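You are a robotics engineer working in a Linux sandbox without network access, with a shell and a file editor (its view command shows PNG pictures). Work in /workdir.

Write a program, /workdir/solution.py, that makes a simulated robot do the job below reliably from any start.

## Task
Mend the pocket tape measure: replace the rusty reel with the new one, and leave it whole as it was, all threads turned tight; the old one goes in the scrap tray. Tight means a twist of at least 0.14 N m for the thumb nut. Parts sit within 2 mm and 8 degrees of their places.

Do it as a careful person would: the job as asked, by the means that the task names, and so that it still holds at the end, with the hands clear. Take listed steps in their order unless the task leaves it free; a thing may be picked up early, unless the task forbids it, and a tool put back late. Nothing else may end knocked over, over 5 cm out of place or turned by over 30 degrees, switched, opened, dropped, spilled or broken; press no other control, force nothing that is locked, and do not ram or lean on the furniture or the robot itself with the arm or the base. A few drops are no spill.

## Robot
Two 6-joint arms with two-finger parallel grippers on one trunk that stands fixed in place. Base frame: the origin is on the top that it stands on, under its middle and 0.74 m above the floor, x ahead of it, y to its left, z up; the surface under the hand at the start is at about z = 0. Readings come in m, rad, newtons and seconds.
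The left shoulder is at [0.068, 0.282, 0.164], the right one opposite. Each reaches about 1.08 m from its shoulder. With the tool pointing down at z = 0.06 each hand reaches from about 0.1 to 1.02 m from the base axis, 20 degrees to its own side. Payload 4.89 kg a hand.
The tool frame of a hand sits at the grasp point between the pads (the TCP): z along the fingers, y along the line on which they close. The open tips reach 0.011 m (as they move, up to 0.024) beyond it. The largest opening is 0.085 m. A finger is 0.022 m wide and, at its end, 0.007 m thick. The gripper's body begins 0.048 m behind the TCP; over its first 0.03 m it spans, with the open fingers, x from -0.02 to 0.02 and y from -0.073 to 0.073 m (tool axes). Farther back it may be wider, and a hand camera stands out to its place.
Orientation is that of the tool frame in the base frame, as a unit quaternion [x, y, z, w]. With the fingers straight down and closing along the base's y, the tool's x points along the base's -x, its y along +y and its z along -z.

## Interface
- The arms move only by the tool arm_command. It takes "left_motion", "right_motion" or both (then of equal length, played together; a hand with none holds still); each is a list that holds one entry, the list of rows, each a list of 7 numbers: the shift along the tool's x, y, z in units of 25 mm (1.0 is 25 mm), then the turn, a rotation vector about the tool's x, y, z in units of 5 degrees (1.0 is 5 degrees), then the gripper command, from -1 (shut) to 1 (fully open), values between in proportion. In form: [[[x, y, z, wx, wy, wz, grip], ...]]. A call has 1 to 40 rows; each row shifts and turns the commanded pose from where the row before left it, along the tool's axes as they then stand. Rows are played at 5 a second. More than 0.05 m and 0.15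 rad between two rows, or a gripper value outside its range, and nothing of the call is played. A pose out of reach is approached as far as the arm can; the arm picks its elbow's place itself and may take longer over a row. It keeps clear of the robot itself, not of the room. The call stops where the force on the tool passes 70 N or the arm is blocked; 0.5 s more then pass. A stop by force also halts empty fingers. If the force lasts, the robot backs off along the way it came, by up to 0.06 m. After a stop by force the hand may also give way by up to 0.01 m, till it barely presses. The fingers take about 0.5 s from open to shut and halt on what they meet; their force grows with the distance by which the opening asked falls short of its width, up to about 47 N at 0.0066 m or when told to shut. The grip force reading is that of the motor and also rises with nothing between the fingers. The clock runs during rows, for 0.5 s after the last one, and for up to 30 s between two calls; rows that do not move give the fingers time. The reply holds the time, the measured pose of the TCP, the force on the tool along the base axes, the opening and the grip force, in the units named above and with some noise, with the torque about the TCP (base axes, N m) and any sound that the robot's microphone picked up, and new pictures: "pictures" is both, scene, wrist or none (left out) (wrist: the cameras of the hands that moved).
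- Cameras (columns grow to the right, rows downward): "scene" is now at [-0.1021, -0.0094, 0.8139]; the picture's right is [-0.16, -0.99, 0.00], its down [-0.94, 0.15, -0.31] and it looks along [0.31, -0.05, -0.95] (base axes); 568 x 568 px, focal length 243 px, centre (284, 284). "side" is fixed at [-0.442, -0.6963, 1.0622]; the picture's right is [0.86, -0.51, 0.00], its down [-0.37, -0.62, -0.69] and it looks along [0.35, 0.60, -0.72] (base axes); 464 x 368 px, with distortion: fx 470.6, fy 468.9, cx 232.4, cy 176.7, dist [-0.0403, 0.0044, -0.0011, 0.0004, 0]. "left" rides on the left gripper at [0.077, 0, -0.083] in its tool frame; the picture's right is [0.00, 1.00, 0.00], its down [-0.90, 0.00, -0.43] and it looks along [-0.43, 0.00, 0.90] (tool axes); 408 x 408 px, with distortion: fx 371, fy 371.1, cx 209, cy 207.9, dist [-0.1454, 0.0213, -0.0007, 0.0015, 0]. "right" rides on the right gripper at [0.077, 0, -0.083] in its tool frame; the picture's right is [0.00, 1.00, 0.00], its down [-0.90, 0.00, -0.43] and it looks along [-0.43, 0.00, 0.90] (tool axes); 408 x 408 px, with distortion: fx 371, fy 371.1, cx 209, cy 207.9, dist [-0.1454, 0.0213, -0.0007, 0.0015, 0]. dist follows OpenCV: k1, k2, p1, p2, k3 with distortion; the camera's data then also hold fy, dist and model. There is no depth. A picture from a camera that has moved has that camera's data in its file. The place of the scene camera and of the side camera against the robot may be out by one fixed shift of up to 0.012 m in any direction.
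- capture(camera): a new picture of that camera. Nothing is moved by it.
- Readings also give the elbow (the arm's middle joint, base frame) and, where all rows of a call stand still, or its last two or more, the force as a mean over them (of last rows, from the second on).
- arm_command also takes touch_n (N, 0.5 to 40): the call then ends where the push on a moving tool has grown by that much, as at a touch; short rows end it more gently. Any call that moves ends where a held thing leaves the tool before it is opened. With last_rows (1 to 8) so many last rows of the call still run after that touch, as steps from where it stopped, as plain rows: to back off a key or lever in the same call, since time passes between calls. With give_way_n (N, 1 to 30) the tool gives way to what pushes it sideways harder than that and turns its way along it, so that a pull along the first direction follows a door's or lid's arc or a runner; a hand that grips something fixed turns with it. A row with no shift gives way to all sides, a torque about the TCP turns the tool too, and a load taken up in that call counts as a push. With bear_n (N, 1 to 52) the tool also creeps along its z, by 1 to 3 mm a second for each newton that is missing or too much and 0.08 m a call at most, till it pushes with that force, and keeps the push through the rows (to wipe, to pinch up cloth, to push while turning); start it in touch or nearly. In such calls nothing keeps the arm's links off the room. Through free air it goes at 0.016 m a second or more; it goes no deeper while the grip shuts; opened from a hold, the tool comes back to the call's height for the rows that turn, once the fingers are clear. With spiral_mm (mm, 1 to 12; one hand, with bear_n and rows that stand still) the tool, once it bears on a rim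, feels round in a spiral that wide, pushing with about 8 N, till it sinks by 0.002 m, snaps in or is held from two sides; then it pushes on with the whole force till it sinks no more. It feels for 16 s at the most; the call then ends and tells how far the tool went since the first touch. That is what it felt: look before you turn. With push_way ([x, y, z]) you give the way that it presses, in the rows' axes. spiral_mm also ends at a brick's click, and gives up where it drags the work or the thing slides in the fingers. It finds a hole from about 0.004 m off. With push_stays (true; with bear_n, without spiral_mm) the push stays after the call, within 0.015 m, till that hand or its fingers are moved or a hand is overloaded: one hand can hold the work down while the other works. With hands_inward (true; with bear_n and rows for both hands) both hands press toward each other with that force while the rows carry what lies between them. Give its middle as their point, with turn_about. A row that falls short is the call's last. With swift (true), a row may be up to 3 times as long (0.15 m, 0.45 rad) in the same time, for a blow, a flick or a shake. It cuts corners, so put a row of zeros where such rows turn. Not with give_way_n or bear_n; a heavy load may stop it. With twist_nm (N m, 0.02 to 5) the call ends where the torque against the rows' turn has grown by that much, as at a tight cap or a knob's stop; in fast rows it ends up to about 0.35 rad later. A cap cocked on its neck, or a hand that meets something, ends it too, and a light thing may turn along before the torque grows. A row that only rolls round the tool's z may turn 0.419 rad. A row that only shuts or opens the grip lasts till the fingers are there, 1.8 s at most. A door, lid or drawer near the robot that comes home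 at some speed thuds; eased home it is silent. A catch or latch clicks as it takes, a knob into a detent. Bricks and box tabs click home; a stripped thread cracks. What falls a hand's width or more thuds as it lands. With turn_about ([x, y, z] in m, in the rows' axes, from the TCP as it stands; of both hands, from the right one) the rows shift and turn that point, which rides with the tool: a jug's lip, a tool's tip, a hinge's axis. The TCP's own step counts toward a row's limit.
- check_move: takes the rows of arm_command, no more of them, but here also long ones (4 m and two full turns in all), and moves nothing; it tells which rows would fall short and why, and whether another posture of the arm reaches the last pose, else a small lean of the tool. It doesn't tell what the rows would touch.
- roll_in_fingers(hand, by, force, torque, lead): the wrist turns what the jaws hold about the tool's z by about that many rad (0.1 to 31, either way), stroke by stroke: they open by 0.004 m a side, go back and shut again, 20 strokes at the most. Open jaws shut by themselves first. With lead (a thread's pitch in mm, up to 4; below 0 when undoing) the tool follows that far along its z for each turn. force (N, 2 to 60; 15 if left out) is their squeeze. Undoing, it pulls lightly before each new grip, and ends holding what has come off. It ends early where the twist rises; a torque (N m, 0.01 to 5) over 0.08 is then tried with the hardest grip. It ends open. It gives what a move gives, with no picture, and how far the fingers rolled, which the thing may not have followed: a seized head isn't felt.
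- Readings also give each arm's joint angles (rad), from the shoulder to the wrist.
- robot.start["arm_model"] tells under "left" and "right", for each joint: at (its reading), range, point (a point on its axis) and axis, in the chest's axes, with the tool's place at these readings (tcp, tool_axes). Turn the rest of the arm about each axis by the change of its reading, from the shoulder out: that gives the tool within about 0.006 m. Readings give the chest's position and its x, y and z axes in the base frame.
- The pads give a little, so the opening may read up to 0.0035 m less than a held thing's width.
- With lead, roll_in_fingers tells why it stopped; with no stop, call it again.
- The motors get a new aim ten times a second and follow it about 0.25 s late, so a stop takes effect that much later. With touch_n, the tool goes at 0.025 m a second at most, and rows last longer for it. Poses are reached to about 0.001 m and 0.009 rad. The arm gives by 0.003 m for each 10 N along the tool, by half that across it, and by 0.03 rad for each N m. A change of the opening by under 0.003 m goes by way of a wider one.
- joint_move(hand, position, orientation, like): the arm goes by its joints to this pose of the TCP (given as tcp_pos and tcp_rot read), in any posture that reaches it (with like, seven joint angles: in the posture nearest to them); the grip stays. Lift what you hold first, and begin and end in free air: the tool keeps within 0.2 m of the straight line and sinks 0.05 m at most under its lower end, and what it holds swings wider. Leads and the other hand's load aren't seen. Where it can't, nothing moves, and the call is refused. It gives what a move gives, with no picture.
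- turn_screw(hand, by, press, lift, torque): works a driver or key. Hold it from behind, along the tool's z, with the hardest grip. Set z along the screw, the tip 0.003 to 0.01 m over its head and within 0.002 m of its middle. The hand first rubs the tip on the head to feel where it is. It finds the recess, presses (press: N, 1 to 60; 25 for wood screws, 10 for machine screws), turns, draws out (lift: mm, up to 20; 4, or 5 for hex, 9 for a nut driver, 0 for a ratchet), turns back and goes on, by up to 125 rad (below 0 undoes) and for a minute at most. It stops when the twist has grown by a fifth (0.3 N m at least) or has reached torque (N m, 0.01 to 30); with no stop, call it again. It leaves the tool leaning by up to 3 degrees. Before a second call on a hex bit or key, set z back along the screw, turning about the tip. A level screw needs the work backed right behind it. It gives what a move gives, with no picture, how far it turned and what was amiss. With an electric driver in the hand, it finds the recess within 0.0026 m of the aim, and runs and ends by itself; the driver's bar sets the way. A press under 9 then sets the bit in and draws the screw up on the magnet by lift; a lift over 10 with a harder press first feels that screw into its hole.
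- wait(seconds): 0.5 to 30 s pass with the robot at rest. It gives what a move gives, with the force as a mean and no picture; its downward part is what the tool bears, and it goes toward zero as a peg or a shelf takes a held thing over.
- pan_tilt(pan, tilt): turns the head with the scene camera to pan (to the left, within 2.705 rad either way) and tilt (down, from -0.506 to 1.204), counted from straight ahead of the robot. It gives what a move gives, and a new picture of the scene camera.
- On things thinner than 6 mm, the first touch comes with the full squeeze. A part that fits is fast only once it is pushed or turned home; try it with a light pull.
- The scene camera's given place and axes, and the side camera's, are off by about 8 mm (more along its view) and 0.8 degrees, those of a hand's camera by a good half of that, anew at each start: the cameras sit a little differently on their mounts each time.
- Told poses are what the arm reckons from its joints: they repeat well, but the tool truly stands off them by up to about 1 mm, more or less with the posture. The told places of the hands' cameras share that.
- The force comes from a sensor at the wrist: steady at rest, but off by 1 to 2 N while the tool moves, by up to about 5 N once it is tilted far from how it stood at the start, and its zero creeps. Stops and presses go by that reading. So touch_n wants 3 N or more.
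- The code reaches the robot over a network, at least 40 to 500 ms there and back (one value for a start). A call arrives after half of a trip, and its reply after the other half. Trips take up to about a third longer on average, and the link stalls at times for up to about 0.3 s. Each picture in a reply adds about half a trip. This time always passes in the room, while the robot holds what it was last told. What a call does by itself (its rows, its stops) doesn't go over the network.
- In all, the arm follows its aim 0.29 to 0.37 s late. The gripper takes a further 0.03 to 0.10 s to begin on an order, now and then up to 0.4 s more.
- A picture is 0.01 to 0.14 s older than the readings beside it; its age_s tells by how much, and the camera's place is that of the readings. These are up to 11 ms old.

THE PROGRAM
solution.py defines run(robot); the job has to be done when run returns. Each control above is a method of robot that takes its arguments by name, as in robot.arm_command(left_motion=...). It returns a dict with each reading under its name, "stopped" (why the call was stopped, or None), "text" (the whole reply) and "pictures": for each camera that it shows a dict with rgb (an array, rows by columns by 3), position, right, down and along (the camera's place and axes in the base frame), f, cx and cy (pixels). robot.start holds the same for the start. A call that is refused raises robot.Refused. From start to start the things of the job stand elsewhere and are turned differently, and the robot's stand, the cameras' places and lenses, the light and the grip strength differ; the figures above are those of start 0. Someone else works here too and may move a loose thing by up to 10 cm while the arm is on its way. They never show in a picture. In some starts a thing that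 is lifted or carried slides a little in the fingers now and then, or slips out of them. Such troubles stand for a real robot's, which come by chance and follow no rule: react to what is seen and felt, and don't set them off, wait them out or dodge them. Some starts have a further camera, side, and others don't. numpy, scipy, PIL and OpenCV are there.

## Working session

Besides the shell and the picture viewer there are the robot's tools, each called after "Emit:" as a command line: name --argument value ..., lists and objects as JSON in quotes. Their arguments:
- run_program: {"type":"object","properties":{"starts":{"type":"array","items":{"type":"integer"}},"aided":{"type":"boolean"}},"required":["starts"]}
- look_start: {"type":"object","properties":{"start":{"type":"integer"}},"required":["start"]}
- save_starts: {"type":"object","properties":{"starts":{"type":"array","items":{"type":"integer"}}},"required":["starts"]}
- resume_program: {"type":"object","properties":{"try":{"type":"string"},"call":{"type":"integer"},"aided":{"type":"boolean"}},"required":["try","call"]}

Start 0 reads:
clock: 0.0
left_tcp_pos: [0.5533, 0.3152, 0.2961]
left_tcp_rot: [0.0, 1.0, 0.0, 0.0]
left_wrist_force: [0.0, 0.0, 0.0]
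left_moment: [0.0, 0.0, 0.0]
left_width: 0.0851
left_grasp_force: 0.0
left_joint angles: [-0.059, -0.007, 0.0, 1.709, 1.702, 1.571, -0.059]
left_elbow: [0.0581, 0.413, 0.589]
right_tcp_pos: [0.5817, -0.1578, 0.3023]
right_tcp_rot: [0.0, 1.0, 0.0, -0.001]
right_wrist_force: [0.0, 0.0, 0.0]
right_moment: [0.0, 0.0, 0.0]
right_width: 0.0851
right_grasp_force: 0.1
right_joint angles: [0.234, 0.187, 0.0, 1.48, 1.665, 1.571, 0.234]
right_elbow: [0.1351, -0.3949, 0.5819]
chest position: [0.0, 0.0001, 0.164]
chest axes: [[1.0, -0.0004, 0.0], [0.0004, 1.0, 0.0], [0.0, 0.0, 1.0]]
head pan, tilt: [-0.161, 1.255]
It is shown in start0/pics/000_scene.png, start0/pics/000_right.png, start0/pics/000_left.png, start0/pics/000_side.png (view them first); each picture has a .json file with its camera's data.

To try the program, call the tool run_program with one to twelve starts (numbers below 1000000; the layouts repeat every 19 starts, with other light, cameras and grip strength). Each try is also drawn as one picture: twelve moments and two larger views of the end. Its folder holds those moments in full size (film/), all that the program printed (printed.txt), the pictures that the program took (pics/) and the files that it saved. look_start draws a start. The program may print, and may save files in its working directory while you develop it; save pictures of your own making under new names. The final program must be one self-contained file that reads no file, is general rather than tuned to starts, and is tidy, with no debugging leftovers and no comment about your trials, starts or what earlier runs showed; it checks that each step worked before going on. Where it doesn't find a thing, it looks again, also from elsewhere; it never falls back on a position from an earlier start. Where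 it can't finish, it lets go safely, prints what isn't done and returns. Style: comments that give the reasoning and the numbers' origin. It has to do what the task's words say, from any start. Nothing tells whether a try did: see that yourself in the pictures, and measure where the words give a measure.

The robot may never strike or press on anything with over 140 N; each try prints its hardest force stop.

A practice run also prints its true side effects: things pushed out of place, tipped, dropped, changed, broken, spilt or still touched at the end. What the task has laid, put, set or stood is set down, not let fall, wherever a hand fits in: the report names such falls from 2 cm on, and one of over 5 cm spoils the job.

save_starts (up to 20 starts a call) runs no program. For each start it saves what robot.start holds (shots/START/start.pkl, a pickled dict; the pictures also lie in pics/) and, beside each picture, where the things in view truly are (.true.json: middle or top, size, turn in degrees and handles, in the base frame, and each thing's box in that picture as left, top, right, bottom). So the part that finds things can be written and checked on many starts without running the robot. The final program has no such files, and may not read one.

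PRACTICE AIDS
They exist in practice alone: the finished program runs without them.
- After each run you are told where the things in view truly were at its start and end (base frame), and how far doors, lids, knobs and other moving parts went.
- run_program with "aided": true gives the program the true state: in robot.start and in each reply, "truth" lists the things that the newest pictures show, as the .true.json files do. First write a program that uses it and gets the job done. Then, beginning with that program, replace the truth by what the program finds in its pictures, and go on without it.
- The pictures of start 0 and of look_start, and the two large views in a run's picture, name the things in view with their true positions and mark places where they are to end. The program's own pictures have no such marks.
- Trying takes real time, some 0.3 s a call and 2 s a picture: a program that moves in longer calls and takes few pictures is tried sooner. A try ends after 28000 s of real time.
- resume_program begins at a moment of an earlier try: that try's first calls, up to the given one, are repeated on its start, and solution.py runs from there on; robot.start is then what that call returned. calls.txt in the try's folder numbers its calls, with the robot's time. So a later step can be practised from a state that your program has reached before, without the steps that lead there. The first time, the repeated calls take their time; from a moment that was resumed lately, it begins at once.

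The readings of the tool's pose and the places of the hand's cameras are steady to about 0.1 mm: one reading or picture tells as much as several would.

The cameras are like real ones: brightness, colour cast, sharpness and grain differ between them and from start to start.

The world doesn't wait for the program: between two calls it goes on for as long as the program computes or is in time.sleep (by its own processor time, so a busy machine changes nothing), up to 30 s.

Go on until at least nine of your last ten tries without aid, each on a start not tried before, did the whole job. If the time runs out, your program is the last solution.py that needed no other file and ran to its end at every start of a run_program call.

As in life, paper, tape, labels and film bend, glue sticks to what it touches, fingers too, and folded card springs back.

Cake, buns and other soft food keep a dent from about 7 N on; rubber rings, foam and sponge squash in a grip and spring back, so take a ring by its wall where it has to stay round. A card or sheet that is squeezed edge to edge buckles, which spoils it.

```bash
cd /workdir; ls -laR . | head -50; cat start0/pics/*.json; nproc; python3 -V; pip list 2>/dev/null
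```

```text
.:
total 16
drwxr-xr-x  4 agent agent 4096 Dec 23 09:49 .
drwxr-xr-x 22 root  root  4096 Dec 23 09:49 ..
drwxr-xr-x  2 agent agent 4096 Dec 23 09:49 pics
drwxr-xr-x  3 agent agent 4096 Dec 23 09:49 start0

./pics:
total 8
drwxr-xr-x 2 agent agent 4096 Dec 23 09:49 .
drwxr-xr-x 4 agent agent 4096 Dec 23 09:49 ..

./start0:
total 12
drwxr-xr-x 3 agent agent 4096 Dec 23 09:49 .
drwxr-xr-x 4 agent agent 4096 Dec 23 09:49 ..
drwxr-xr-x 2 agent agent 4096 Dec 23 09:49 pics

./start0/pics:
total 1056
drwxr-xr-x 2 agent agent   4096 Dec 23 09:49 .
drwxr-xr-x 3 agent agent   4096 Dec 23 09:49 ..
-rw-r--r-- 1 agent agent    276 Jan  1  1970 000_left.json
-rw-r--r-- 1 agent agent 191791 Jan  1  1970 000_left.png
-rw-r--r-- 1 agent agent    274 Jan  1  1970 000_right.json
-rw-r--r-- 1 agent agent 160828 Jan  1  1970 000_right.png
-rw-r--r-- 1 agent agent    199 Jan  1  1970 000_scene.json
-rw-r--r-- 1 agent agent 450246 Jan  1  1970 000_scene.png
-rw-r--r-- 1 agent agent    277 Jan  1  1970 000_side.json
-rw-r--r-- 1 agent agent 248214 Jan  1  1970 000_side.png
{"position": [0.4762, 0.3149, 0.3787], "right": [0.0012, 1.0, -0.0011], "down": [0.9027, -0.0007, 0.4302], "along": [0.4302, -0.0015, -0.9027], "f": 371.0, "cx": 209.0, "cy": 207.9, "fy": 371.1, "dist": [-0.1454, 0.0213, -0.0007, 0.0015, 0], "model": "radial", "age_s": 0.041}{"position": [0.5047, -0.1574, 0.3857], "right": [0.0013, 1.0, -0.0005], "down": [0.9034, -0.001, 0.4289], "along": [0.4289, -0.001, -0.9034], "f": 371.0, "cx": 209.0, "cy": 207.9, "fy": 371.1, "dist": [-0.1454, 0.0213, -0.0007, 0.0015, 0], "model": "radial", "age_s": 0.05}{"position": [-0.1021, -0.0094, 0.8139], "right": [-0.1609, -0.987, 0.0], "down": [-0.9383, 0.1529, -0.3101], "along": [0.306, -0.0499, -0.9507], "f": 243.1, "cx": 284.0, "cy":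 284.0, "age_s": 0.054}{"position": [-0.442, -0.6963, 1.0622], "right": [0.8617, -0.5074, 0.0], "down": [-0.3655, -0.6207, -0.6936], "along": [0.352, 0.5977, -0.7203], "f": 470.6, "cx": 232.4, "cy": 176.7, "fy": 468.9, "dist": [-0.0403, 0.0044, -0.0011, 0.0004, 0], "model": "radial", "age_s": 0.078}2
Python 3.13.15
```

View /workdir/start0/pics/000_scene.png

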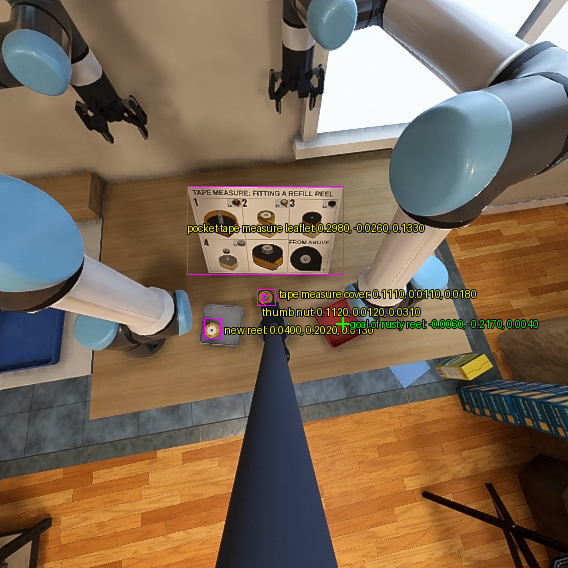

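View /workdir/start0/pics/000_right.png

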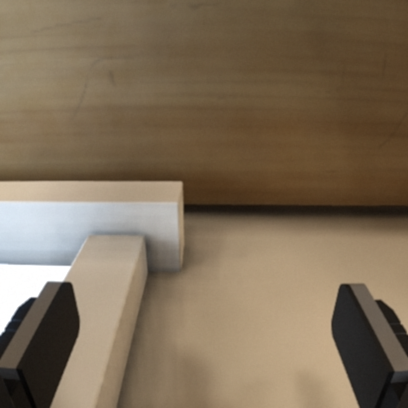

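View /workdir/start0/pics/000_left.png

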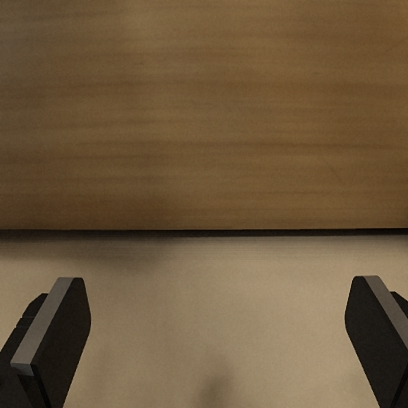

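View /workdir/start0/pics/000_side.png

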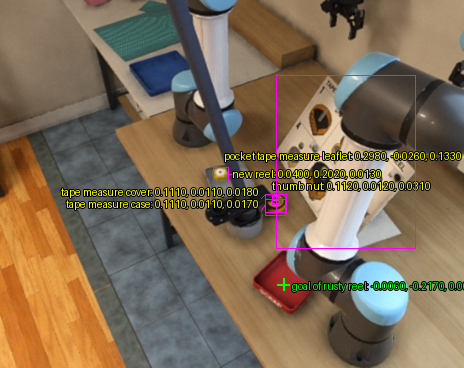

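Emit:
save_starts --starts '[0,1,2,3,4,5,6,7,8,9,10,11,12,13,14,15,16,17,18]'

```text
shots/0: start.pkl, pics/000_scene.true.json, pics/000_right.true.json, pics/000_left.true.json, pics/000_side.true.json
shots/1: start.pkl, pics/000_scene.true.json, pics/000_right.true.json, pics/000_left.true.json, pics/000_side.true.json
shots/2: start.pkl, pics/000_scene.true.json, pics/000_right.true.json, pics/000_left.true.json, pics/000_side.true.json
shots/3: start.pkl, pics/000_scene.true.json, pics/000_right.true.json, pics/000_left.true.json, pics/000_side.true.json
shots/4: start.pkl, pics/000_scene.true.json, pics/000_right.true.json, pics/000_left.true.json, pics/000_side.true.json
shots/5: start.pkl, pics/000_scene.true.json, pics/000_right.true.json, pics/000_left.true.json, pics/000_side.true.json
shots/6: start.pkl, pics/000_scene.true.json, pics/000_right.true.json, pics/000_left.true.json, pics/000_side.true.json
shots/7: start.pkl, pics/000_scene.true.json, pics/000_right.true.json, pics/000_left.true.json, pics/000_side.true.json
shots/8: start.pkl, pics/000_scene.true.json, pics/000_right.true.json, pics/000_left.true.json, pics/000_side.true.json
shots/9: start.pkl, pics/000_scene.true.json, pics/000_right.true.json, pics/000_left.true.json, pics/000_side.true.json
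shots/10: start.pkl, pics/000_scene.true.json, pics/000_right.true.json, pics/000_left.true.json, pics/000_side.true.json
shots/11: start.pkl, pics/000_scene.true.json, pics/000_right.true.json, pics/000_left.true.json, pics/000_side.true.json
shots/12: start.pkl, pics/000_scene.true.json, pics/000_right.true.json, pics/000_left.true.json, pics/000_side.true.json
shots/13: start.pkl, pics/000_scene.true.json, pics/000_right.true.json, pics/000_left.true.json, pics/000_side.true.json
shots/14: start.pkl, pics/000_scene.true.json, pics/000_right.true.json, pics/000_left.true.json, pics/000_side.true.json
shots/15: start.pkl, pics/000_scene.true.json, pics/000_right.true.json, pics/000_left.true.json, pics/000_side.true.json
shots/16: start.pkl, pics/000_scene.true.json, pics/000_right.true.json, pics/000_left.true.json, pics/000_side.true.json
shots/17: start.pkl, pics/000_scene.true.json, pics/000_right.true.json, pics/000_left.true.json, pics/000_side.true.json
shots/18: start.pkl, pics/000_scene.true.json, pics/000_right.true.json, pics/000_left.true.json, pics/000_side.true.json
```

Emit:
look_start --start 1

```text
clock: 0.0
left_tcp_pos: [0.4258, 0.6123, 0.2538]
left_tcp_rot: [0.0, 1.0, 0.0, 0.0]
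left_wrist_force: [0.0, 0.0, 0.0]
left_moment: [0.0, 0.0, 0.0]
left_width: 0.0852
left_grasp_force: 0.0
left_joint angles: [-0.815, -0.218, 0.0, 2.002, 1.784, 1.571, -0.815]
left_elbow: [0.0019, 0.348, 0.579]
right_tcp_pos: [0.3861, 0.0454, 0.306]
right_tcp_rot: [0.001, 1.0, 0.0, 0.0]
right_wrist_force: [0.0, 0.0, 0.0]
right_moment: [0.0, 0.0, 0.0]
right_width: 0.0852
right_grasp_force: 0.0
right_joint angles: [0.723, 0.147, 0.0, 1.518, 1.663, 1.571, 0.723]
right_elbow: [0.1021, -0.374, 0.585]
chest position: [0.0, 0.0002, 0.164]
chest axes: [[1.0, -0.0004, 0.0], [0.0004, 1.0, 0.0], [0.0, 0.0, 1.0]]
pictures: runs/002_start1/pics/000_scene.png, runs/002_start1/pics/000_right.png, runs/002_start1/pics/000_left.png, runs/002_start1/pics/000_side.png
```

```bash
cd /workdir; cat shots/0/pics/000_scene.true.json; echo; cat shots/0/pics/000_side.true.json; echo; python3 -c "
import pickle,pprint
s=pickle.load(open('shots/0/start.pkl','rb'))
for k,v in s.items():
    if k=='pictures':
        for c,p in v.items(): print(c,{a:(b if a!='rgb' else b.shape) for a,b in p.items()})
    else: print(k,':',v)
"
```

```text
{"time_s": 0.0, "things": [{"name": "tape measure case", "centre": [0.111, 0.011, 0.017], "size": [0.06, 0.058, 0.034], "yaw": -125.0, "tilt": 0, "foot_top_z": [0.0, 0.034]}, {"name": "new reel", "centre": [0.04, 0.202, 0.013], "size": [0.061, 0.052, 0.018], "yaw": 64.0, "tilt": 0, "foot_top_z": [0.004, 0.022], "box": [204, 318, 220, 338]}, {"name": "tape measure cover", "centre": [0.111, 0.011, 0.018], "size": [0.06, 0.058, 0.014], "yaw": -125.0, "tilt": 0, "foot_top_z": [0.011, 0.025], "box": [257, 289, 275, 305]}, {"name": "thumb nut", "centre": [0.112, 0.012, 0.031], "size": [0.02, 0.02, 0.011], "yaw": -125.0, "tilt": 0, "foot_top_z": [0.025, 0.036], "box": [262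, 294, 269, 301]}, {"name": "scrap tray", "top": [-0.006, -0.217, 0.004], "size": [0.12, 0.12], "yaw": -73.0}, {"name": "pocket tape measure leaflet", "centre": [0.298, -0.026, 0.133], "size": [0.42, 0.193, 0.265], "yaw": -100.0, "tilt": 0, "foot_top_z": [0.0, 0.265], "box": [187, 186, 343, 274]}]}
{"time_s": 0.0, "things": [{"name": "tape measure case", "centre": [0.111, 0.011, 0.017], "size": [0.06, 0.058, 0.034], "yaw": -125.0, "tilt": 0, "foot_top_z": [0.0, 0.034], "box": [265, 199, 285, 215]}, {"name": "new reel", "centre": [0.04, 0.202, 0.013], "size": [0.061, 0.052, 0.018], "yaw": 64.0, "tilt": 0, "foot_top_z": [0.004, 0.022], "box": [213, 167, 228, 181]}, {"name": "tape measure cover", "centre": [0.111, 0.011, 0.018], "size": [0.06, 0.058, 0.014], "yaw": -125.0, "tilt": 0, "foot_top_z": [0.011, 0.025], "box": [265, 194, 286, 212]}, {"name": "thumb nut", "centre": [0.112, 0.012, 0.031], "size": [0.02, 0.02, 0.011], "yaw": -125.0, "tilt": 0, "foot_top_z": [0.025, 0.036], "box": [272, 196, 279, 204]}, {"name": "scrap tray", "top": [-0.006, -0.217, 0.004], "size": [0.12, 0.12], "yaw": -73.0}, {"name": "pocket tape measure leaflet", "centre": [0.298, -0.026, 0.133], "size": [0.42, 0.193, 0.265], "yaw": -100.0, "tilt": 0, "foot_top_z": [0.0, 0.265], "box": [276, 75, 415, 248]}]}
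stopped : None
text : clock: 0.0
left_tcp_pos: [0.5533, 0.3152, 0.2961]
left_tcp_rot: [0.0, 1.0, 0.0, 0.0]
left_wrist_force: [0.0, 0.0, 0.0]
left_moment: [0.0, 0.0, 0.0]
left_width: 0.0851
left_grasp_force: 0.0
left_joint angles: [-0.059, -0.007, 0.0, 1.709, 1.702, 1.571, -0.059]
left_elbow: [0.0581, 0.413, 0.589]
right_tcp_pos: [0.5817, -0.1578, 0.3023]
right_tcp_rot: [0.0, 1.0, 0.0, -0.001]
right_wrist_force: [0.0, 0.0, 0.0]
right_moment: [0.0, 0.0, 0.0]
right_width: 0.0851
right_grasp_force: 0.1
right_joint angles: [0.234, 0.187, 0.0, 1.48, 1.665, 1.571, 0.234]
right_elbow: [0.1351, -0.3949, 0.5819]
chest position: [0.0, 0.0001, 0.164]
chest axes: [[1.0, -0.0004, 0.0], [0.0004, 1.0, 0.0], [0.0, 0.0, 1.0]]
head pan, tilt: [-0.161, 1.255]
clock : 0.0
left_tcp_pos : [0.5533, 0.3152, 0.2961]
left_tcp_rot : [0.0, 1.0, 0.0, 0.0]
left_wrist_force : [0.0, 0.0, 0.0]
left_moment : [0.0, 0.0, 0.0]
left_width : 0.0851
left_grasp_force : 0.0
left_joint angles : [-0.059, -0.007, 0.0, 1.709, 1.702, 1.571, -0.059]
left_elbow : [0.0581, 0.413, 0.589]
right_tcp_pos : [0.5817, -0.1578, 0.3023]
right_tcp_rot : [0.0, 1.0, 0.0, -0.001]
right_wrist_force : [0.0, 0.0, 0.0]
right_moment : [0.0, 0.0, 0.0]
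right_width : 0.0851
right_grasp_force : 0.1
right_joint angles : [0.234, 0.187, 0.0, 1.48, 1.665, 1.571, 0.234]
right_elbow : [0.1351, -0.3949, 0.5819]
chest position : [0.0, 0.0001, 0.164]
chest axes : [[1.0, -0.0004, 0.0], [0.0004, 1.0, 0.0], [0.0, 0.0, 1.0]]
head pan, tilt : [-0.161, 1.255]
scene {'position': array([-0.1021, -0.0094,  0.8139]), 'right': array([-0.1609, -0.987 ,  0.    ]), 'down': array([-0.9383,  0.1529, -0.3101]), 'along': array([ 0.306 , -0.0499, -0.9507]), 'f': 243.1, 'cx': 284.0, 'cy': 284.0, 'age_s': 0.054, 'rgb': (568, 568, 3)}
right {'position': array([ 0.5047, -0.1574,  0.3857]), 'right': array([ 1.3e-03,  1.0e+00, -5.0e-04]), 'down': array([ 0.9034, -0.001 ,  0.4289]), 'along': array([ 0.4289, -0.001 , -0.9034]), 'f': 371.0, 'cx': 209.0, 'cy': 207.9, 'fy': 371.1, 'dist': array([-0.1454,  0.0213, -0.0007,  0.0015,  0.    ]), 'model': 'radial', 'age_s': 0.05, 'rgb': (408, 408, 3)}
left {'position': array([0.4762, 0.3149, 0.3787]), 'right': array([ 0.0012,  1.    , -0.0011]), 'down': array([ 9.027e-01, -7.000e-04,  4.302e-01]), 'along': array([ 0.4302, -0.0015, -0.9027]), 'f': 371.0, 'cx': 209.0, 'cy': 207.9, 'fy': 371.1, 'dist': array([-0.1454,  0.0213, -0.0007,  0.0015,  0.    ]), 'model': 'radial', 'age_s': 0.041, 'rgb': (408, 408, 3)}
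side {'position': array([-0.442 , -0.6963,  1.0622]), 'right': array([ 0.8617, -0.5074,  0.    ]), 'down': array([-0.3655, -0.6207, -0.6936]), 'along': array([ 0.352 ,  0.5977, -0.7203]), 'f': 470.6, 'cx': 232.4, 'cy': 176.7, 'fy': 468.9, 'dist': array([-0.0403,  0.0044, -0.0011,  0.0004,  0.    ]), 'model': 'radial', 'age_s': 0.078, 'rgb': (368, 464, 3)}
arm_model : {'left': {'at': [-0.06004, -0.00681, 0.0, 1.70815, 1.7017, 1.57027, -0.05986], 'range': [[-2.96706, 2.96706], [-1.65806, 1.95477], [0.0, 0.0], [0.03491, 2.86234], [-1.15192, 4.76475], [-2.96706, 2.96706], [-3.05433, 3.05433]], 'point': [[0.06, 0.42, 0.0], [0.0683, 0.2822, 0.0], [0.0683, 0.2822, 0.0], [0.0575, 0.4128, 0.425], [0.4455, 0.4362, 0.374], [0.4531, 0.3094, 0.374], [0.553, 0.3154, 0.274]], 'axis': [[0.0, 0.0, -1.0], [-0.0601, 0.9982, 0.0], [0.0, 0.0, 0.0], [-0.0601, 0.9982, 0.0], [0.0601, -0.9982, 0.0], [0.9982, 0.0601, 0.0003], [-0.0004, 0.0005, 1.0]], 'slides': [False, False, False, False, False, False, False], 'tcp': [0.553, 0.3153, 0.132], 'tool_axes': [[-1.0, -0.0003, -0.0004], [-0.0003, 1.0, -0.0005], [0.0004, -0.0005, -1.0]]}, 'right': {'at': [0.23422, 0.18605, 0.0, 1.47969, 1.66504, 1.5701, 0.23405], 'range': [[-2.96706, 2.96706], [-1.65806, 1.95477], [0.0, 0.0], [0.03491, 2.86234], [-1.15192, 4.76475], [-2.96706, 2.96706], [-3.05433, 3.05433]], 'point': [[0.06, -0.42, 0.0], [0.028, -0.2858, 0.0], [0.028, -0.2858, 0.0], [0.1348, -0.3949, 0.4177], [0.5144, -0.3044, 0.3805], [0.4849, -0.1809, 0.3805], [0.5821, -0.1576, 0.2805]], 'axis': [[0.0, 0.0, 1.0], [-0.2321, 0.9727, 0.0], [0.0, 0.0, 0.0], [-0.2321, 0.9727, 0.0], [0.2321, -0.9727, 0.0], [-0.9727, -0.2321, 0.0007], [-0.0009, 0.0005, -1.0]], 'slides': [False, False, False, False, False, False, False], 'tcp': [0.582, -0.1575, 0.1384], 'tool_axes':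 [[-1.0, -0.0001, 0.0009], [-0.0001, 1.0, 0.0005], [-0.0009, 0.0005, -1.0]]}}
```

View /workdir/runs/002_start1/pics/000_scene.png

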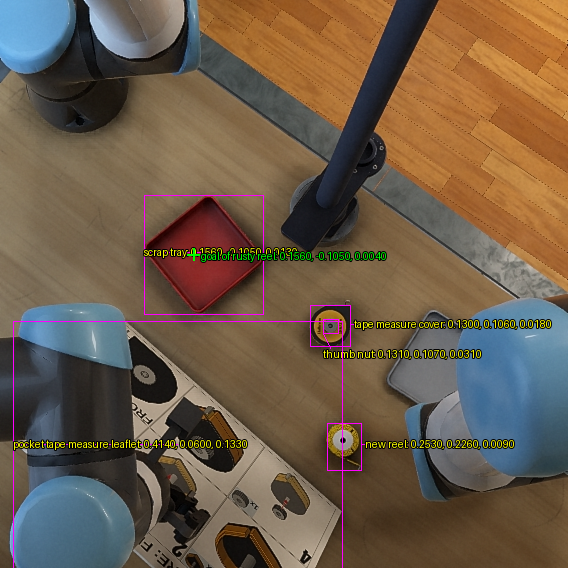

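```bash
cd /workdir; cat > /tmp/ov.py <<'E'
import pickle,json,numpy as np,cv2,glob
ims=[]
for i in range(19):
    s=pickle.load(open(f'shots/{i}/start.pkl','rb'))
    p=s['pictures']['scene']
    print(i,list(s['pictures']),'cam',p['position'],p['along'],p['f'],p['rgb'].shape,p.get('dist'),s.get('head pan, tilt'),'L',s['left_tcp_pos'],'R',s['right_tcp_pos'], s['chest position'], s['arm_model']['left']['point'][0], s['pictures']['left']['f'],s['pictures']['left']['rgb'].shape)
    th={}
    for f in glob.glob(f'shots/{i}/pics/*.true.json'):
        for t in json.load(open(f))['things']: th[t['name']]=t
    for n,t in sorted(th.items()): print('    ',n,t.get('centre',t.get('top')),t['size'],t['yaw'])
    im=cv2.resize(p['rgb'],(500,500)); cv2.putText(im,str(i),(5,25),0,1,(255,255,0),2); ims.append(im)
ims.append(ims[0]*0)
for k in range(0,20,6):
    a=ims[k:k+6]
    while len(a)<6:a.append(ims[-1])
    cv2.imwrite(f'/tmp/ov{k//6}.png',np.vstack([np.hstack(a[:3]),np.hstack(a[3:])])[...,::-1])
E
python3 /tmp/ov.py
```

```text
0 ['scene', 'right', 'left', 'side'] cam [-0.1021 -0.0094  0.8139] [ 0.306  -0.0499 -0.9507] 243.1 (568, 568, 3) None [-0.161, 1.255] L [0.5533, 0.3152, 0.2961] R [0.5817, -0.1578, 0.3023] [0.0, 0.0001, 0.164] [0.06, 0.42, 0.0] 371.0 (408, 408, 3)
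     new reel [0.04, 0.202, 0.013] [0.061, 0.052, 0.018] 64.0
     pocket tape measure leaflet [0.298, -0.026, 0.133] [0.42, 0.193, 0.265] -100.0
     scrap tray [-0.006, -0.217, 0.004] [0.12, 0.12] -73.0
     tape measure case [0.111, 0.011, 0.017] [0.06, 0.058, 0.034] -125.0
     tape measure cover [0.111, 0.011, 0.018] [0.06, 0.058, 0.014] -125.0
     thumb nut [0.112, 0.012, 0.031] [0.02, 0.02, 0.011] -125.0
1 ['scene', 'right', 'left', 'side'] cam [0.1955 0.0977 1.0851] [-0.0851 -0.0659 -0.9942] 735.7 (568, 568, 3) None None L [0.4258, 0.6123, 0.2538] R [0.3861, 0.0454, 0.306] [0.0, 0.0002, 0.164] [0.06, 0.42, 0.0] 371.0 (408, 408, 3)
     blue tray [0.213, 0.883, 0.015] [0.21, 0.21, 0.03] -90.0
     new reel [0.253, 0.226, 0.009] [0.061, 0.052, 0.018] 102.0
     pocket tape measure leaflet [0.414, 0.06, 0.133] [0.42, 0.193, 0.265] -94.0
     scrap tray [0.156, -0.105, 0.013] [0.13, 0.13, 0.026] -104.0
     tape measure case [0.13, 0.106, 0.017] [0.06, 0.058, 0.034] -145.0
     tape measure cover [0.13, 0.106, 0.018] [0.06, 0.058, 0.014] -145.0
     thumb nut [0.131, 0.107, 0.031] [0.02, 0.02, 0.011] -145.0
2 ['scene', 'right', 'left', 'side'] cam [ 0.5419 -0.1335  1.1205] [-0.4536  0.1459 -0.8792] 780.3 (568, 568, 3) None None L [0.5605, 0.0261, 0.3425] R [0.5901, -0.4712, 0.3151] [-0.0002, -0.0001, 0.1641] [0.06, 0.42, 0.0] 371.0 (408, 408, 3)
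     new reel [0.064, 0.273, 0.013] [0.061, 0.052, 0.018] -45.0
     pocket tape measure leaflet [0.383, 0.049, 0.133] [0.42, 0.193, 0.265] -91.0
     scrap tray [0.03, -0.173, 0.004] [0.12, 0.12] -100.0
     tape measure case [0.167, -0.08, 0.017] [0.06, 0.058, 0.034] -92.0
     tape measure cover [0.167, -0.08, 0.018] [0.06, 0.058, 0.014] -92.0
     thumb nut [0.167, -0.078, 0.031] [0.02, 0.02, 0.011] -92.0
3 ['scene', 'right', 'left', 'side'] cam [ 0.4708 -0.0565  1.0589] [-0.3566  0.0848 -0.9304] 780.3 (568, 568, 3) None None L [0.533, 0.1754, 0.2671] R [0.6232, -0.3049, 0.3104] [0.0001, -0.0002, 0.1641] [0.06, 0.42, 0.0] 371.0 (408, 408, 3)
     new reel [0.024, -0.107, 0.009] [0.061, 0.052, 0.018] 67.0
     scrap tray [0.028, 0.182, 0.004] [0.12, 0.12] 64.0
     tape measure case [0.125, -0.03, 0.017] [0.06, 0.058, 0.034] 42.0
     tape measure cover [0.125, -0.03, 0.018] [0.06, 0.058, 0.014] 42.0
     thumb nut [0.124, -0.031, 0.031] [0.02, 0.02, 0.011] 42.0
4 ['scene', 'right', 'left', 'side'] cam [-0.0871 -0.01    0.8243] [ 0.4514 -0.0622 -0.8901] 234.3 (568, 568, 3) None [-0.136, 1.098] L [0.601, 0.3471, 0.3078] R [0.5456, -0.1273, 0.3425] [-0.0, 0.0001, 0.1639] [0.06, 0.42, 0.0] 371.0 (408, 408, 3)
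     new reel [0.234, 0.156, 0.009] [0.061, 0.052, 0.018] -34.0
     pocket tape measure leaflet [0.411, 0.066, 0.133] [0.42, 0.193, 0.265] -87.0
     scrap tray [0.068, -0.188, 0.004] [0.12, 0.12] -103.0
     tape measure case [0.199, 0.024, 0.017] [0.06, 0.058, 0.034] -74.0
     tape measure cover [0.199, 0.024, 0.018] [0.06, 0.058, 0.014] -74.0
     thumb nut [0.198, 0.026, 0.031] [0.02, 0.02, 0.011] -74.0
5 ['scene', 'right', 'left', 'side'] cam [-0.0857  0.0043  0.8251] [ 0.4642  0.0265 -0.8853] 251.0 (568, 568, 3) None [0.058, 1.087] L [0.6315, 0.2876, 0.2373] R [0.5378, -0.1603, 0.2888] [-0.0, -0.0001, 0.1641] [0.06, 0.42, 0.0] 371.0 (408, 408, 3)
     new reel [0.206, 0.122, 0.009] [0.061, 0.052, 0.018] -30.0
     pocket tape measure leaflet [0.406, 0.002, 0.133] [0.42, 0.193, 0.265] -101.0
     scrap tray [0.108, -0.17, 0.004] [0.12, 0.12] -80.0
     tape measure case [0.136, 0.026, 0.017] [0.06, 0.058, 0.034] -75.0
     tape measure cover [0.136, 0.026, 0.018] [0.06, 0.058, 0.014] -75.0
     thumb nut [0.136, 0.027, 0.031] [0.02, 0.02, 0.011] -75.0
6 ['scene', 'right', 'left', 'side'] cam [0.3737 0.6769 0.6806] [-0.2509 -0.6967 -0.6721] 780.3 (568, 568, 3) None None L [0.4844, 0.2833, 0.3222] R [0.5458, -0.1275, 0.2928] [-0.0001, -0.0001, 0.1641] [0.06, 0.42, 0.0] 371.0 (408, 408, 3)
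     new reel [0.225, 0.133, 0.009] [0.061, 0.052, 0.018] 30.0
     pocket tape measure leaflet [0.427, 0.079, 0.133] [0.42, 0.193, 0.265] -97.0
     rusty reel [0.239, 0.027, 0.012] [0.061, 0.052, 0.018] -69.0
     scrap tray [0.091, -0.149, 0.004] [0.12, 0.12] -116.0
     tape measure case [0.24, 0.034, 0.017] [0.06, 0.058, 0.034] -69.0
     tape measure cover [0.24, 0.034, 0.018] [0.06, 0.058, 0.014] -69.0
     thumb nut [0.239, 0.035, 0.031] [0.02, 0.02, 0.011] -69.0
7 ['scene', 'right', 'left', 'side'] cam [-0.0926  0.0098  0.8201] [ 0.3981  0.0578 -0.9155] 234.5 (568, 568, 3) None [0.145, 1.157] L [0.3356, 0.4988, 0.2625] R [0.6529, -0.2816, 0.2622] [-0.0, 0.0001, 0.164] [0.06, 0.42, 0.0] 371.0 (408, 408, 3)
     new reel [0.172, 0.068, 0.009] [0.061, 0.052, 0.018] -151.0
     pocket tape measure leaflet [0.372, 0.12, 0.133] [0.42, 0.193, 0.265] -89.0
     refill tray [0.045, 0.284, 0.006] [0.13, 0.13, 0.012] -77.0
     scrap tray [0.114, -0.127, 0.004] [0.12, 0.12] -104.0
     tape measure case [0.05, 0.126, 0.017] [0.06, 0.058, 0.034] -85.0
     tape measure cover [0.05, 0.126, 0.018] [0.06, 0.058, 0.014] -85.0
     thumb nut [0.05, 0.127, 0.031] [0.02, 0.02, 0.011] -85.0
8 ['scene', 'right', 'left', 'side'] cam [-0.0978  0.0213  0.8184] [ 0.3582  0.1228 -0.9255] 241.3 (568, 568, 3) None [0.33, 1.182] L [0.4538, 0.5711, 0.251] R [0.5606, -0.0251, 0.3119] [0.0, -0.0, 0.1641] [0.06, 0.42, 0.0] 371.0 (408, 408, 3)
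     blue tray [0.213, 0.833, 0.015] [0.21, 0.21, 0.03] -90.0
     new reel [0.088, 0.265, 0.013] [0.061, 0.052, 0.018] -102.0
     pocket tape measure leaflet [0.426, -0.053, 0.133] [0.42, 0.193, 0.265] -89.0
     scrap tray [0.132, 0.01, 0.004] [0.12, 0.12] 92.0
     tape measure case [0.251, 0.077, 0.017] [0.06, 0.058, 0.034] -92.0
     tape measure cover [0.251, 0.077, 0.018] [0.06, 0.058, 0.014] -92.0
     thumb nut [0.251, 0.078, 0.031] [0.02, 0.02, 0.011] -92.0
9 ['scene', 'right', 'left', 'side'] cam [-0.1014 -0.0259  0.8173] [ 0.3315 -0.1462 -0.932 ] 258.2 (568, 568, 3) None [-0.415, 1.201] L [0.526, 0.195, 0.2643] R [0.6334, -0.4078, 0.322] [0.0001, 0.0, 0.1639] [0.06, 0.42, 0.0] 371.0 (408, 408, 3)
     new reel [0.235, 0.107, 0.009] [0.061, 0.052, 0.018] -138.0
     pocket tape measure leaflet [0.436, 0.001, 0.133] [0.42, 0.193, 0.265] -93.0
     scrap tray [0.177, -0.176, 0.004] [0.12, 0.12] -64.0
     tape measure case [0.185, -0.008, 0.017] [0.06, 0.058, 0.034] -136.0
     tape measure cover [0.185, -0.008, 0.018] [0.06, 0.058, 0.014] -136.0
     thumb nut [0.186, -0.007, 0.031] [0.02, 0.02, 0.011] -136.0
10 ['scene', 'right', 'left', 'side'] cam [0.0349 0.0841 1.0689] [ 0.2522 -0.2076 -0.9452] 520.8 (568, 568, 3) None None L [0.5332, 0.175, 0.266] R [0.6438, -0.3469, 0.2537] [0.0001, -0.0001, 0.164] [0.06, 0.42, 0.0] 371.0 (408, 408, 3)
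     new reel [0.246, -0.016, 0.009] [0.061, 0.052, 0.018] -144.0
     pocket tape measure leaflet [0.419, 0.063, 0.133] [0.42, 0.193, 0.265] -86.0
     scrap tray [0.078, -0.17, 0.004] [0.12, 0.12] -120.0
     tape measure case [0.146, 0.025, 0.017] [0.06, 0.058, 0.034] -122.0
     tape measure cover [0.146, 0.025, 0.018] [0.06, 0.058, 0.014] -122.0
     thumb nut [0.146, 0.026, 0.031] [0.02, 0.02, 0.011] -122.0
11 ['scene', 'right', 'left', 'side'] cam [0.2424 0.0884 1.0902] [-0.2007 -0.1165 -0.9727] 587.0 (568, 568, 3) None None L [0.4402, 0.4521, 0.3377] R [0.4674, 0.0822, 0.3116] [-0.0001, -0.0001, 0.164] [0.06, 0.42, 0.0] 371.0 (408, 408, 3)
     new reel [0.179, 0.346, 0.009] [0.061, 0.052, 0.018] 49.0
     pocket tape measure leaflet [0.428, -0.089, 0.133] [0.42, 0.193, 0.265] -83.0
     rusty reel [0.238, 0.126, 0.012] [0.061, 0.052, 0.018] -137.0
     scrap tray [0.08, -0.194, 0.004] [0.12, 0.12] -101.0
     tape measure case [0.244, 0.129, 0.017] [0.06, 0.058, 0.034] -137.0
     tape measure cover [0.244, 0.129, 0.018] [0.06, 0.058, 0.014] -137.0
     thumb nut [0.245, 0.129, 0.031] [0.02, 0.02, 0.011] -137.0
12 ['scene', 'right', 'left', 'side'] cam [-0.1024 -0.0212  0.8156] [ 0.3159 -0.1165 -0.9416] 255.0 (568, 568, 3) None [-0.353, 1.227] L [0.5697, 0.3042, 0.2383] R [0.5745, -0.2112, 0.2542] [-0.0, -0.0001, 0.164] [0.06, 0.42, 0.0] 371.0 (408, 408, 3)
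     new reel [0.253, 0.023, 0.009] [0.061, 0.052, 0.018] -66.0
     pocket tape measure leaflet [0.419, 0.152, 0.133] [0.42, 0.193, 0.265] -86.0
     rusty reel [0.137, 0.036, 0.012] [0.061, 0.052, 0.018] -94.0
     scrap tray [0.129, -0.146, 0.004] [0.12, 0.12] -74.0
     tape measure case [0.14, 0.042, 0.017] [0.06, 0.058, 0.034] -94.0
     tape measure cover [0.14, 0.042, 0.018] [0.06, 0.058, 0.014] -94.0
     thumb nut [0.141, 0.043, 0.031] [0.02, 0.02, 0.011] -94.0
13 ['scene', 'right', 'left', 'side'] cam [0.3022 0.2039 1.1656] [-0.2217 -0.1253 -0.967 ] 774.3 (568, 568, 3) None None L [0.5017, 0.6184, 0.3353] R [0.3856, 0.0486, 0.3202] [0.0001, 0.0002, 0.164] [0.06, 0.42, 0.0] 371.0 (408, 408, 3)
     new reel [0.171, 0.177, 0.009] [0.061, 0.052, 0.018] 84.0
     pocket tape measure leaflet [0.367, 0.089, 0.133] [0.42, 0.193, 0.265] -105.0
     scrap tray [0.044, -0.139, 0.004] [0.12, 0.12] -89.0
     tape measure case [0.007, 0.107, 0.017] [0.06, 0.058, 0.034] -39.0
     tape measure cover [0.007, 0.107, 0.018] [0.06, 0.058, 0.014] -39.0
     thumb nut [0.006, 0.108, 0.031] [0.02, 0.02, 0.011] -39.0
14 ['scene', 'right', 'left', 'side'] cam [-0.0978 -0.0046  0.8161] [ 0.3456 -0.0259 -0.938 ] 220.5 (568, 568, 3) None [-0.075, 1.216] L [0.4648, 0.4502, 0.2551] R [0.5608, -0.0207, 0.2507] [0.0, 0.0001, 0.1641] [0.06, 0.42, 0.0] 371.0 (408, 408, 3)
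     new reel [0.234, -0.015, 0.009] [0.061, 0.052, 0.018] -161.0
     pocket tape measure leaflet [0.421, 0.034, 0.133] [0.42, 0.193, 0.265] -92.0
     scrap tray [0.142, -0.169, 0.004] [0.12, 0.12] -121.0
     tape measure case [0.224, 0.129, 0.017] [0.06, 0.058, 0.034] -122.0
     tape measure cover [0.224, 0.129, 0.018] [0.06, 0.058, 0.014] -122.0
     thumb nut [0.225, 0.13, 0.031] [0.02, 0.02, 0.011] -122.0
15 ['scene', 'right', 'left', 'side'] cam [-0.0874 -0.0128  0.8244] [ 0.4509 -0.0803 -0.889 ] 216.6 (568, 568, 3) None [-0.176, 1.094] L [0.5293, 0.5145, 0.26] R [0.4745, 0.0154, 0.2956] [0.0002, 0.0, 0.1641] [0.06, 0.42, 0.0] 371.0 (408, 408, 3)
     new reel [0.11, 0.208, 0.013] [0.061, 0.052, 0.018] -165.0
     pocket tape measure leaflet [0.403, 0.045, 0.133] [0.42, 0.193, 0.265] -85.0
     scrap tray [0.126, -0.172, 0.004] [0.12, 0.12] -80.0
     tape measure case [0.228, 0.094, 0.017] [0.06, 0.058, 0.034] -121.0
     tape measure cover [0.228, 0.094, 0.018] [0.06, 0.058, 0.014] -121.0
     thumb nut [0.229, 0.095, 0.031] [0.02, 0.02, 0.011] -121.0
16 ['scene', 'right', 'left', 'side'] cam [-0.0703  0.1367  1.0043] [ 0.1162 -0.28   -0.9529] 511.6 (568, 568, 3) None None L [0.5534, 0.0931, 0.2625] R [0.5133, -0.2819, 0.2625] [0.0001, 0.0001, 0.1639] [0.06, 0.42, 0.0] 371.0 (408, 408, 3)
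     new reel [0.042, 0.148, 0.013] [0.061, 0.052, 0.018] -82.0
     pocket tape measure leaflet [0.331, 0.039, 0.133] [0.42, 0.193, 0.265] -96.0
     scrap tray [0.056, -0.229, 0.004] [0.12, 0.12] -118.0
     tape measure case [0.109, -0.023, 0.017] [0.06, 0.058, 0.034] -39.0
     tape measure cover [0.109, -0.023, 0.018] [0.06, 0.058, 0.014] -39.0
     thumb nut [0.108, -0.022, 0.031] [0.02, 0.02, 0.011] -39.0
17 ['scene', 'right', 'left', 'side'] cam [-0.1015 -0.026   0.8173] [ 0.3311 -0.1472 -0.932 ] 249.0 (568, 568, 3) None [-0.419, 1.201] L [0.5504, 0.1092, 0.2554] R [0.6537, -0.2824, 0.2549] [-0.0, -0.0001, 0.164] [0.06, 0.42, 0.0] 371.0 (408, 408, 3)
     new reel [0.097, 0.128, 0.013] [0.061, 0.052, 0.018] -93.0
     pocket tape measure leaflet [0.425, 0.093, 0.133] [0.42, 0.193, 0.265] -74.0
     scrap tray [0.064, -0.2, 0.004] [0.12, 0.12] -81.0
     tape measure case [0.118, -0.012, 0.017] [0.06, 0.058, 0.034] -111.0
     tape measure cover [0.118, -0.012, 0.018] [0.06, 0.058, 0.014] -111.0
     thumb nut [0.119, -0.011, 0.031] [0.02, 0.02, 0.011] -111.0
18 ['scene', 'right', 'left', 'side'] cam [0.3569 0.0684 1.0423] [-0.2577 -0.0679 -0.9638] 740.0 (568, 568, 3) None None L [0.5002, 0.4793, 0.2447] R [0.5505, -0.1095, 0.3121] [-0.0001, 0.0001, 0.164] [0.06, 0.42, 0.0] 371.0 (408, 408, 3)
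     new reel [0.192, 0.042, 0.009] [0.061, 0.052, 0.018] -80.0
     pocket tape measure leaflet [0.429, 0.009, 0.133] [0.42, 0.193, 0.265] -102.0
     scrap tray [0.167, -0.123, 0.004] [0.12, 0.12] -95.0
     tape measure case [0.104, 0.069, 0.017] [0.06, 0.058, 0.034] -104.0
     tape measure cover [0.104, 0.069, 0.018] [0.06, 0.058, 0.014] -104.0
     thumb nut [0.104, 0.07, 0.031] [0.02, 0.02, 0.011] -104.0
```

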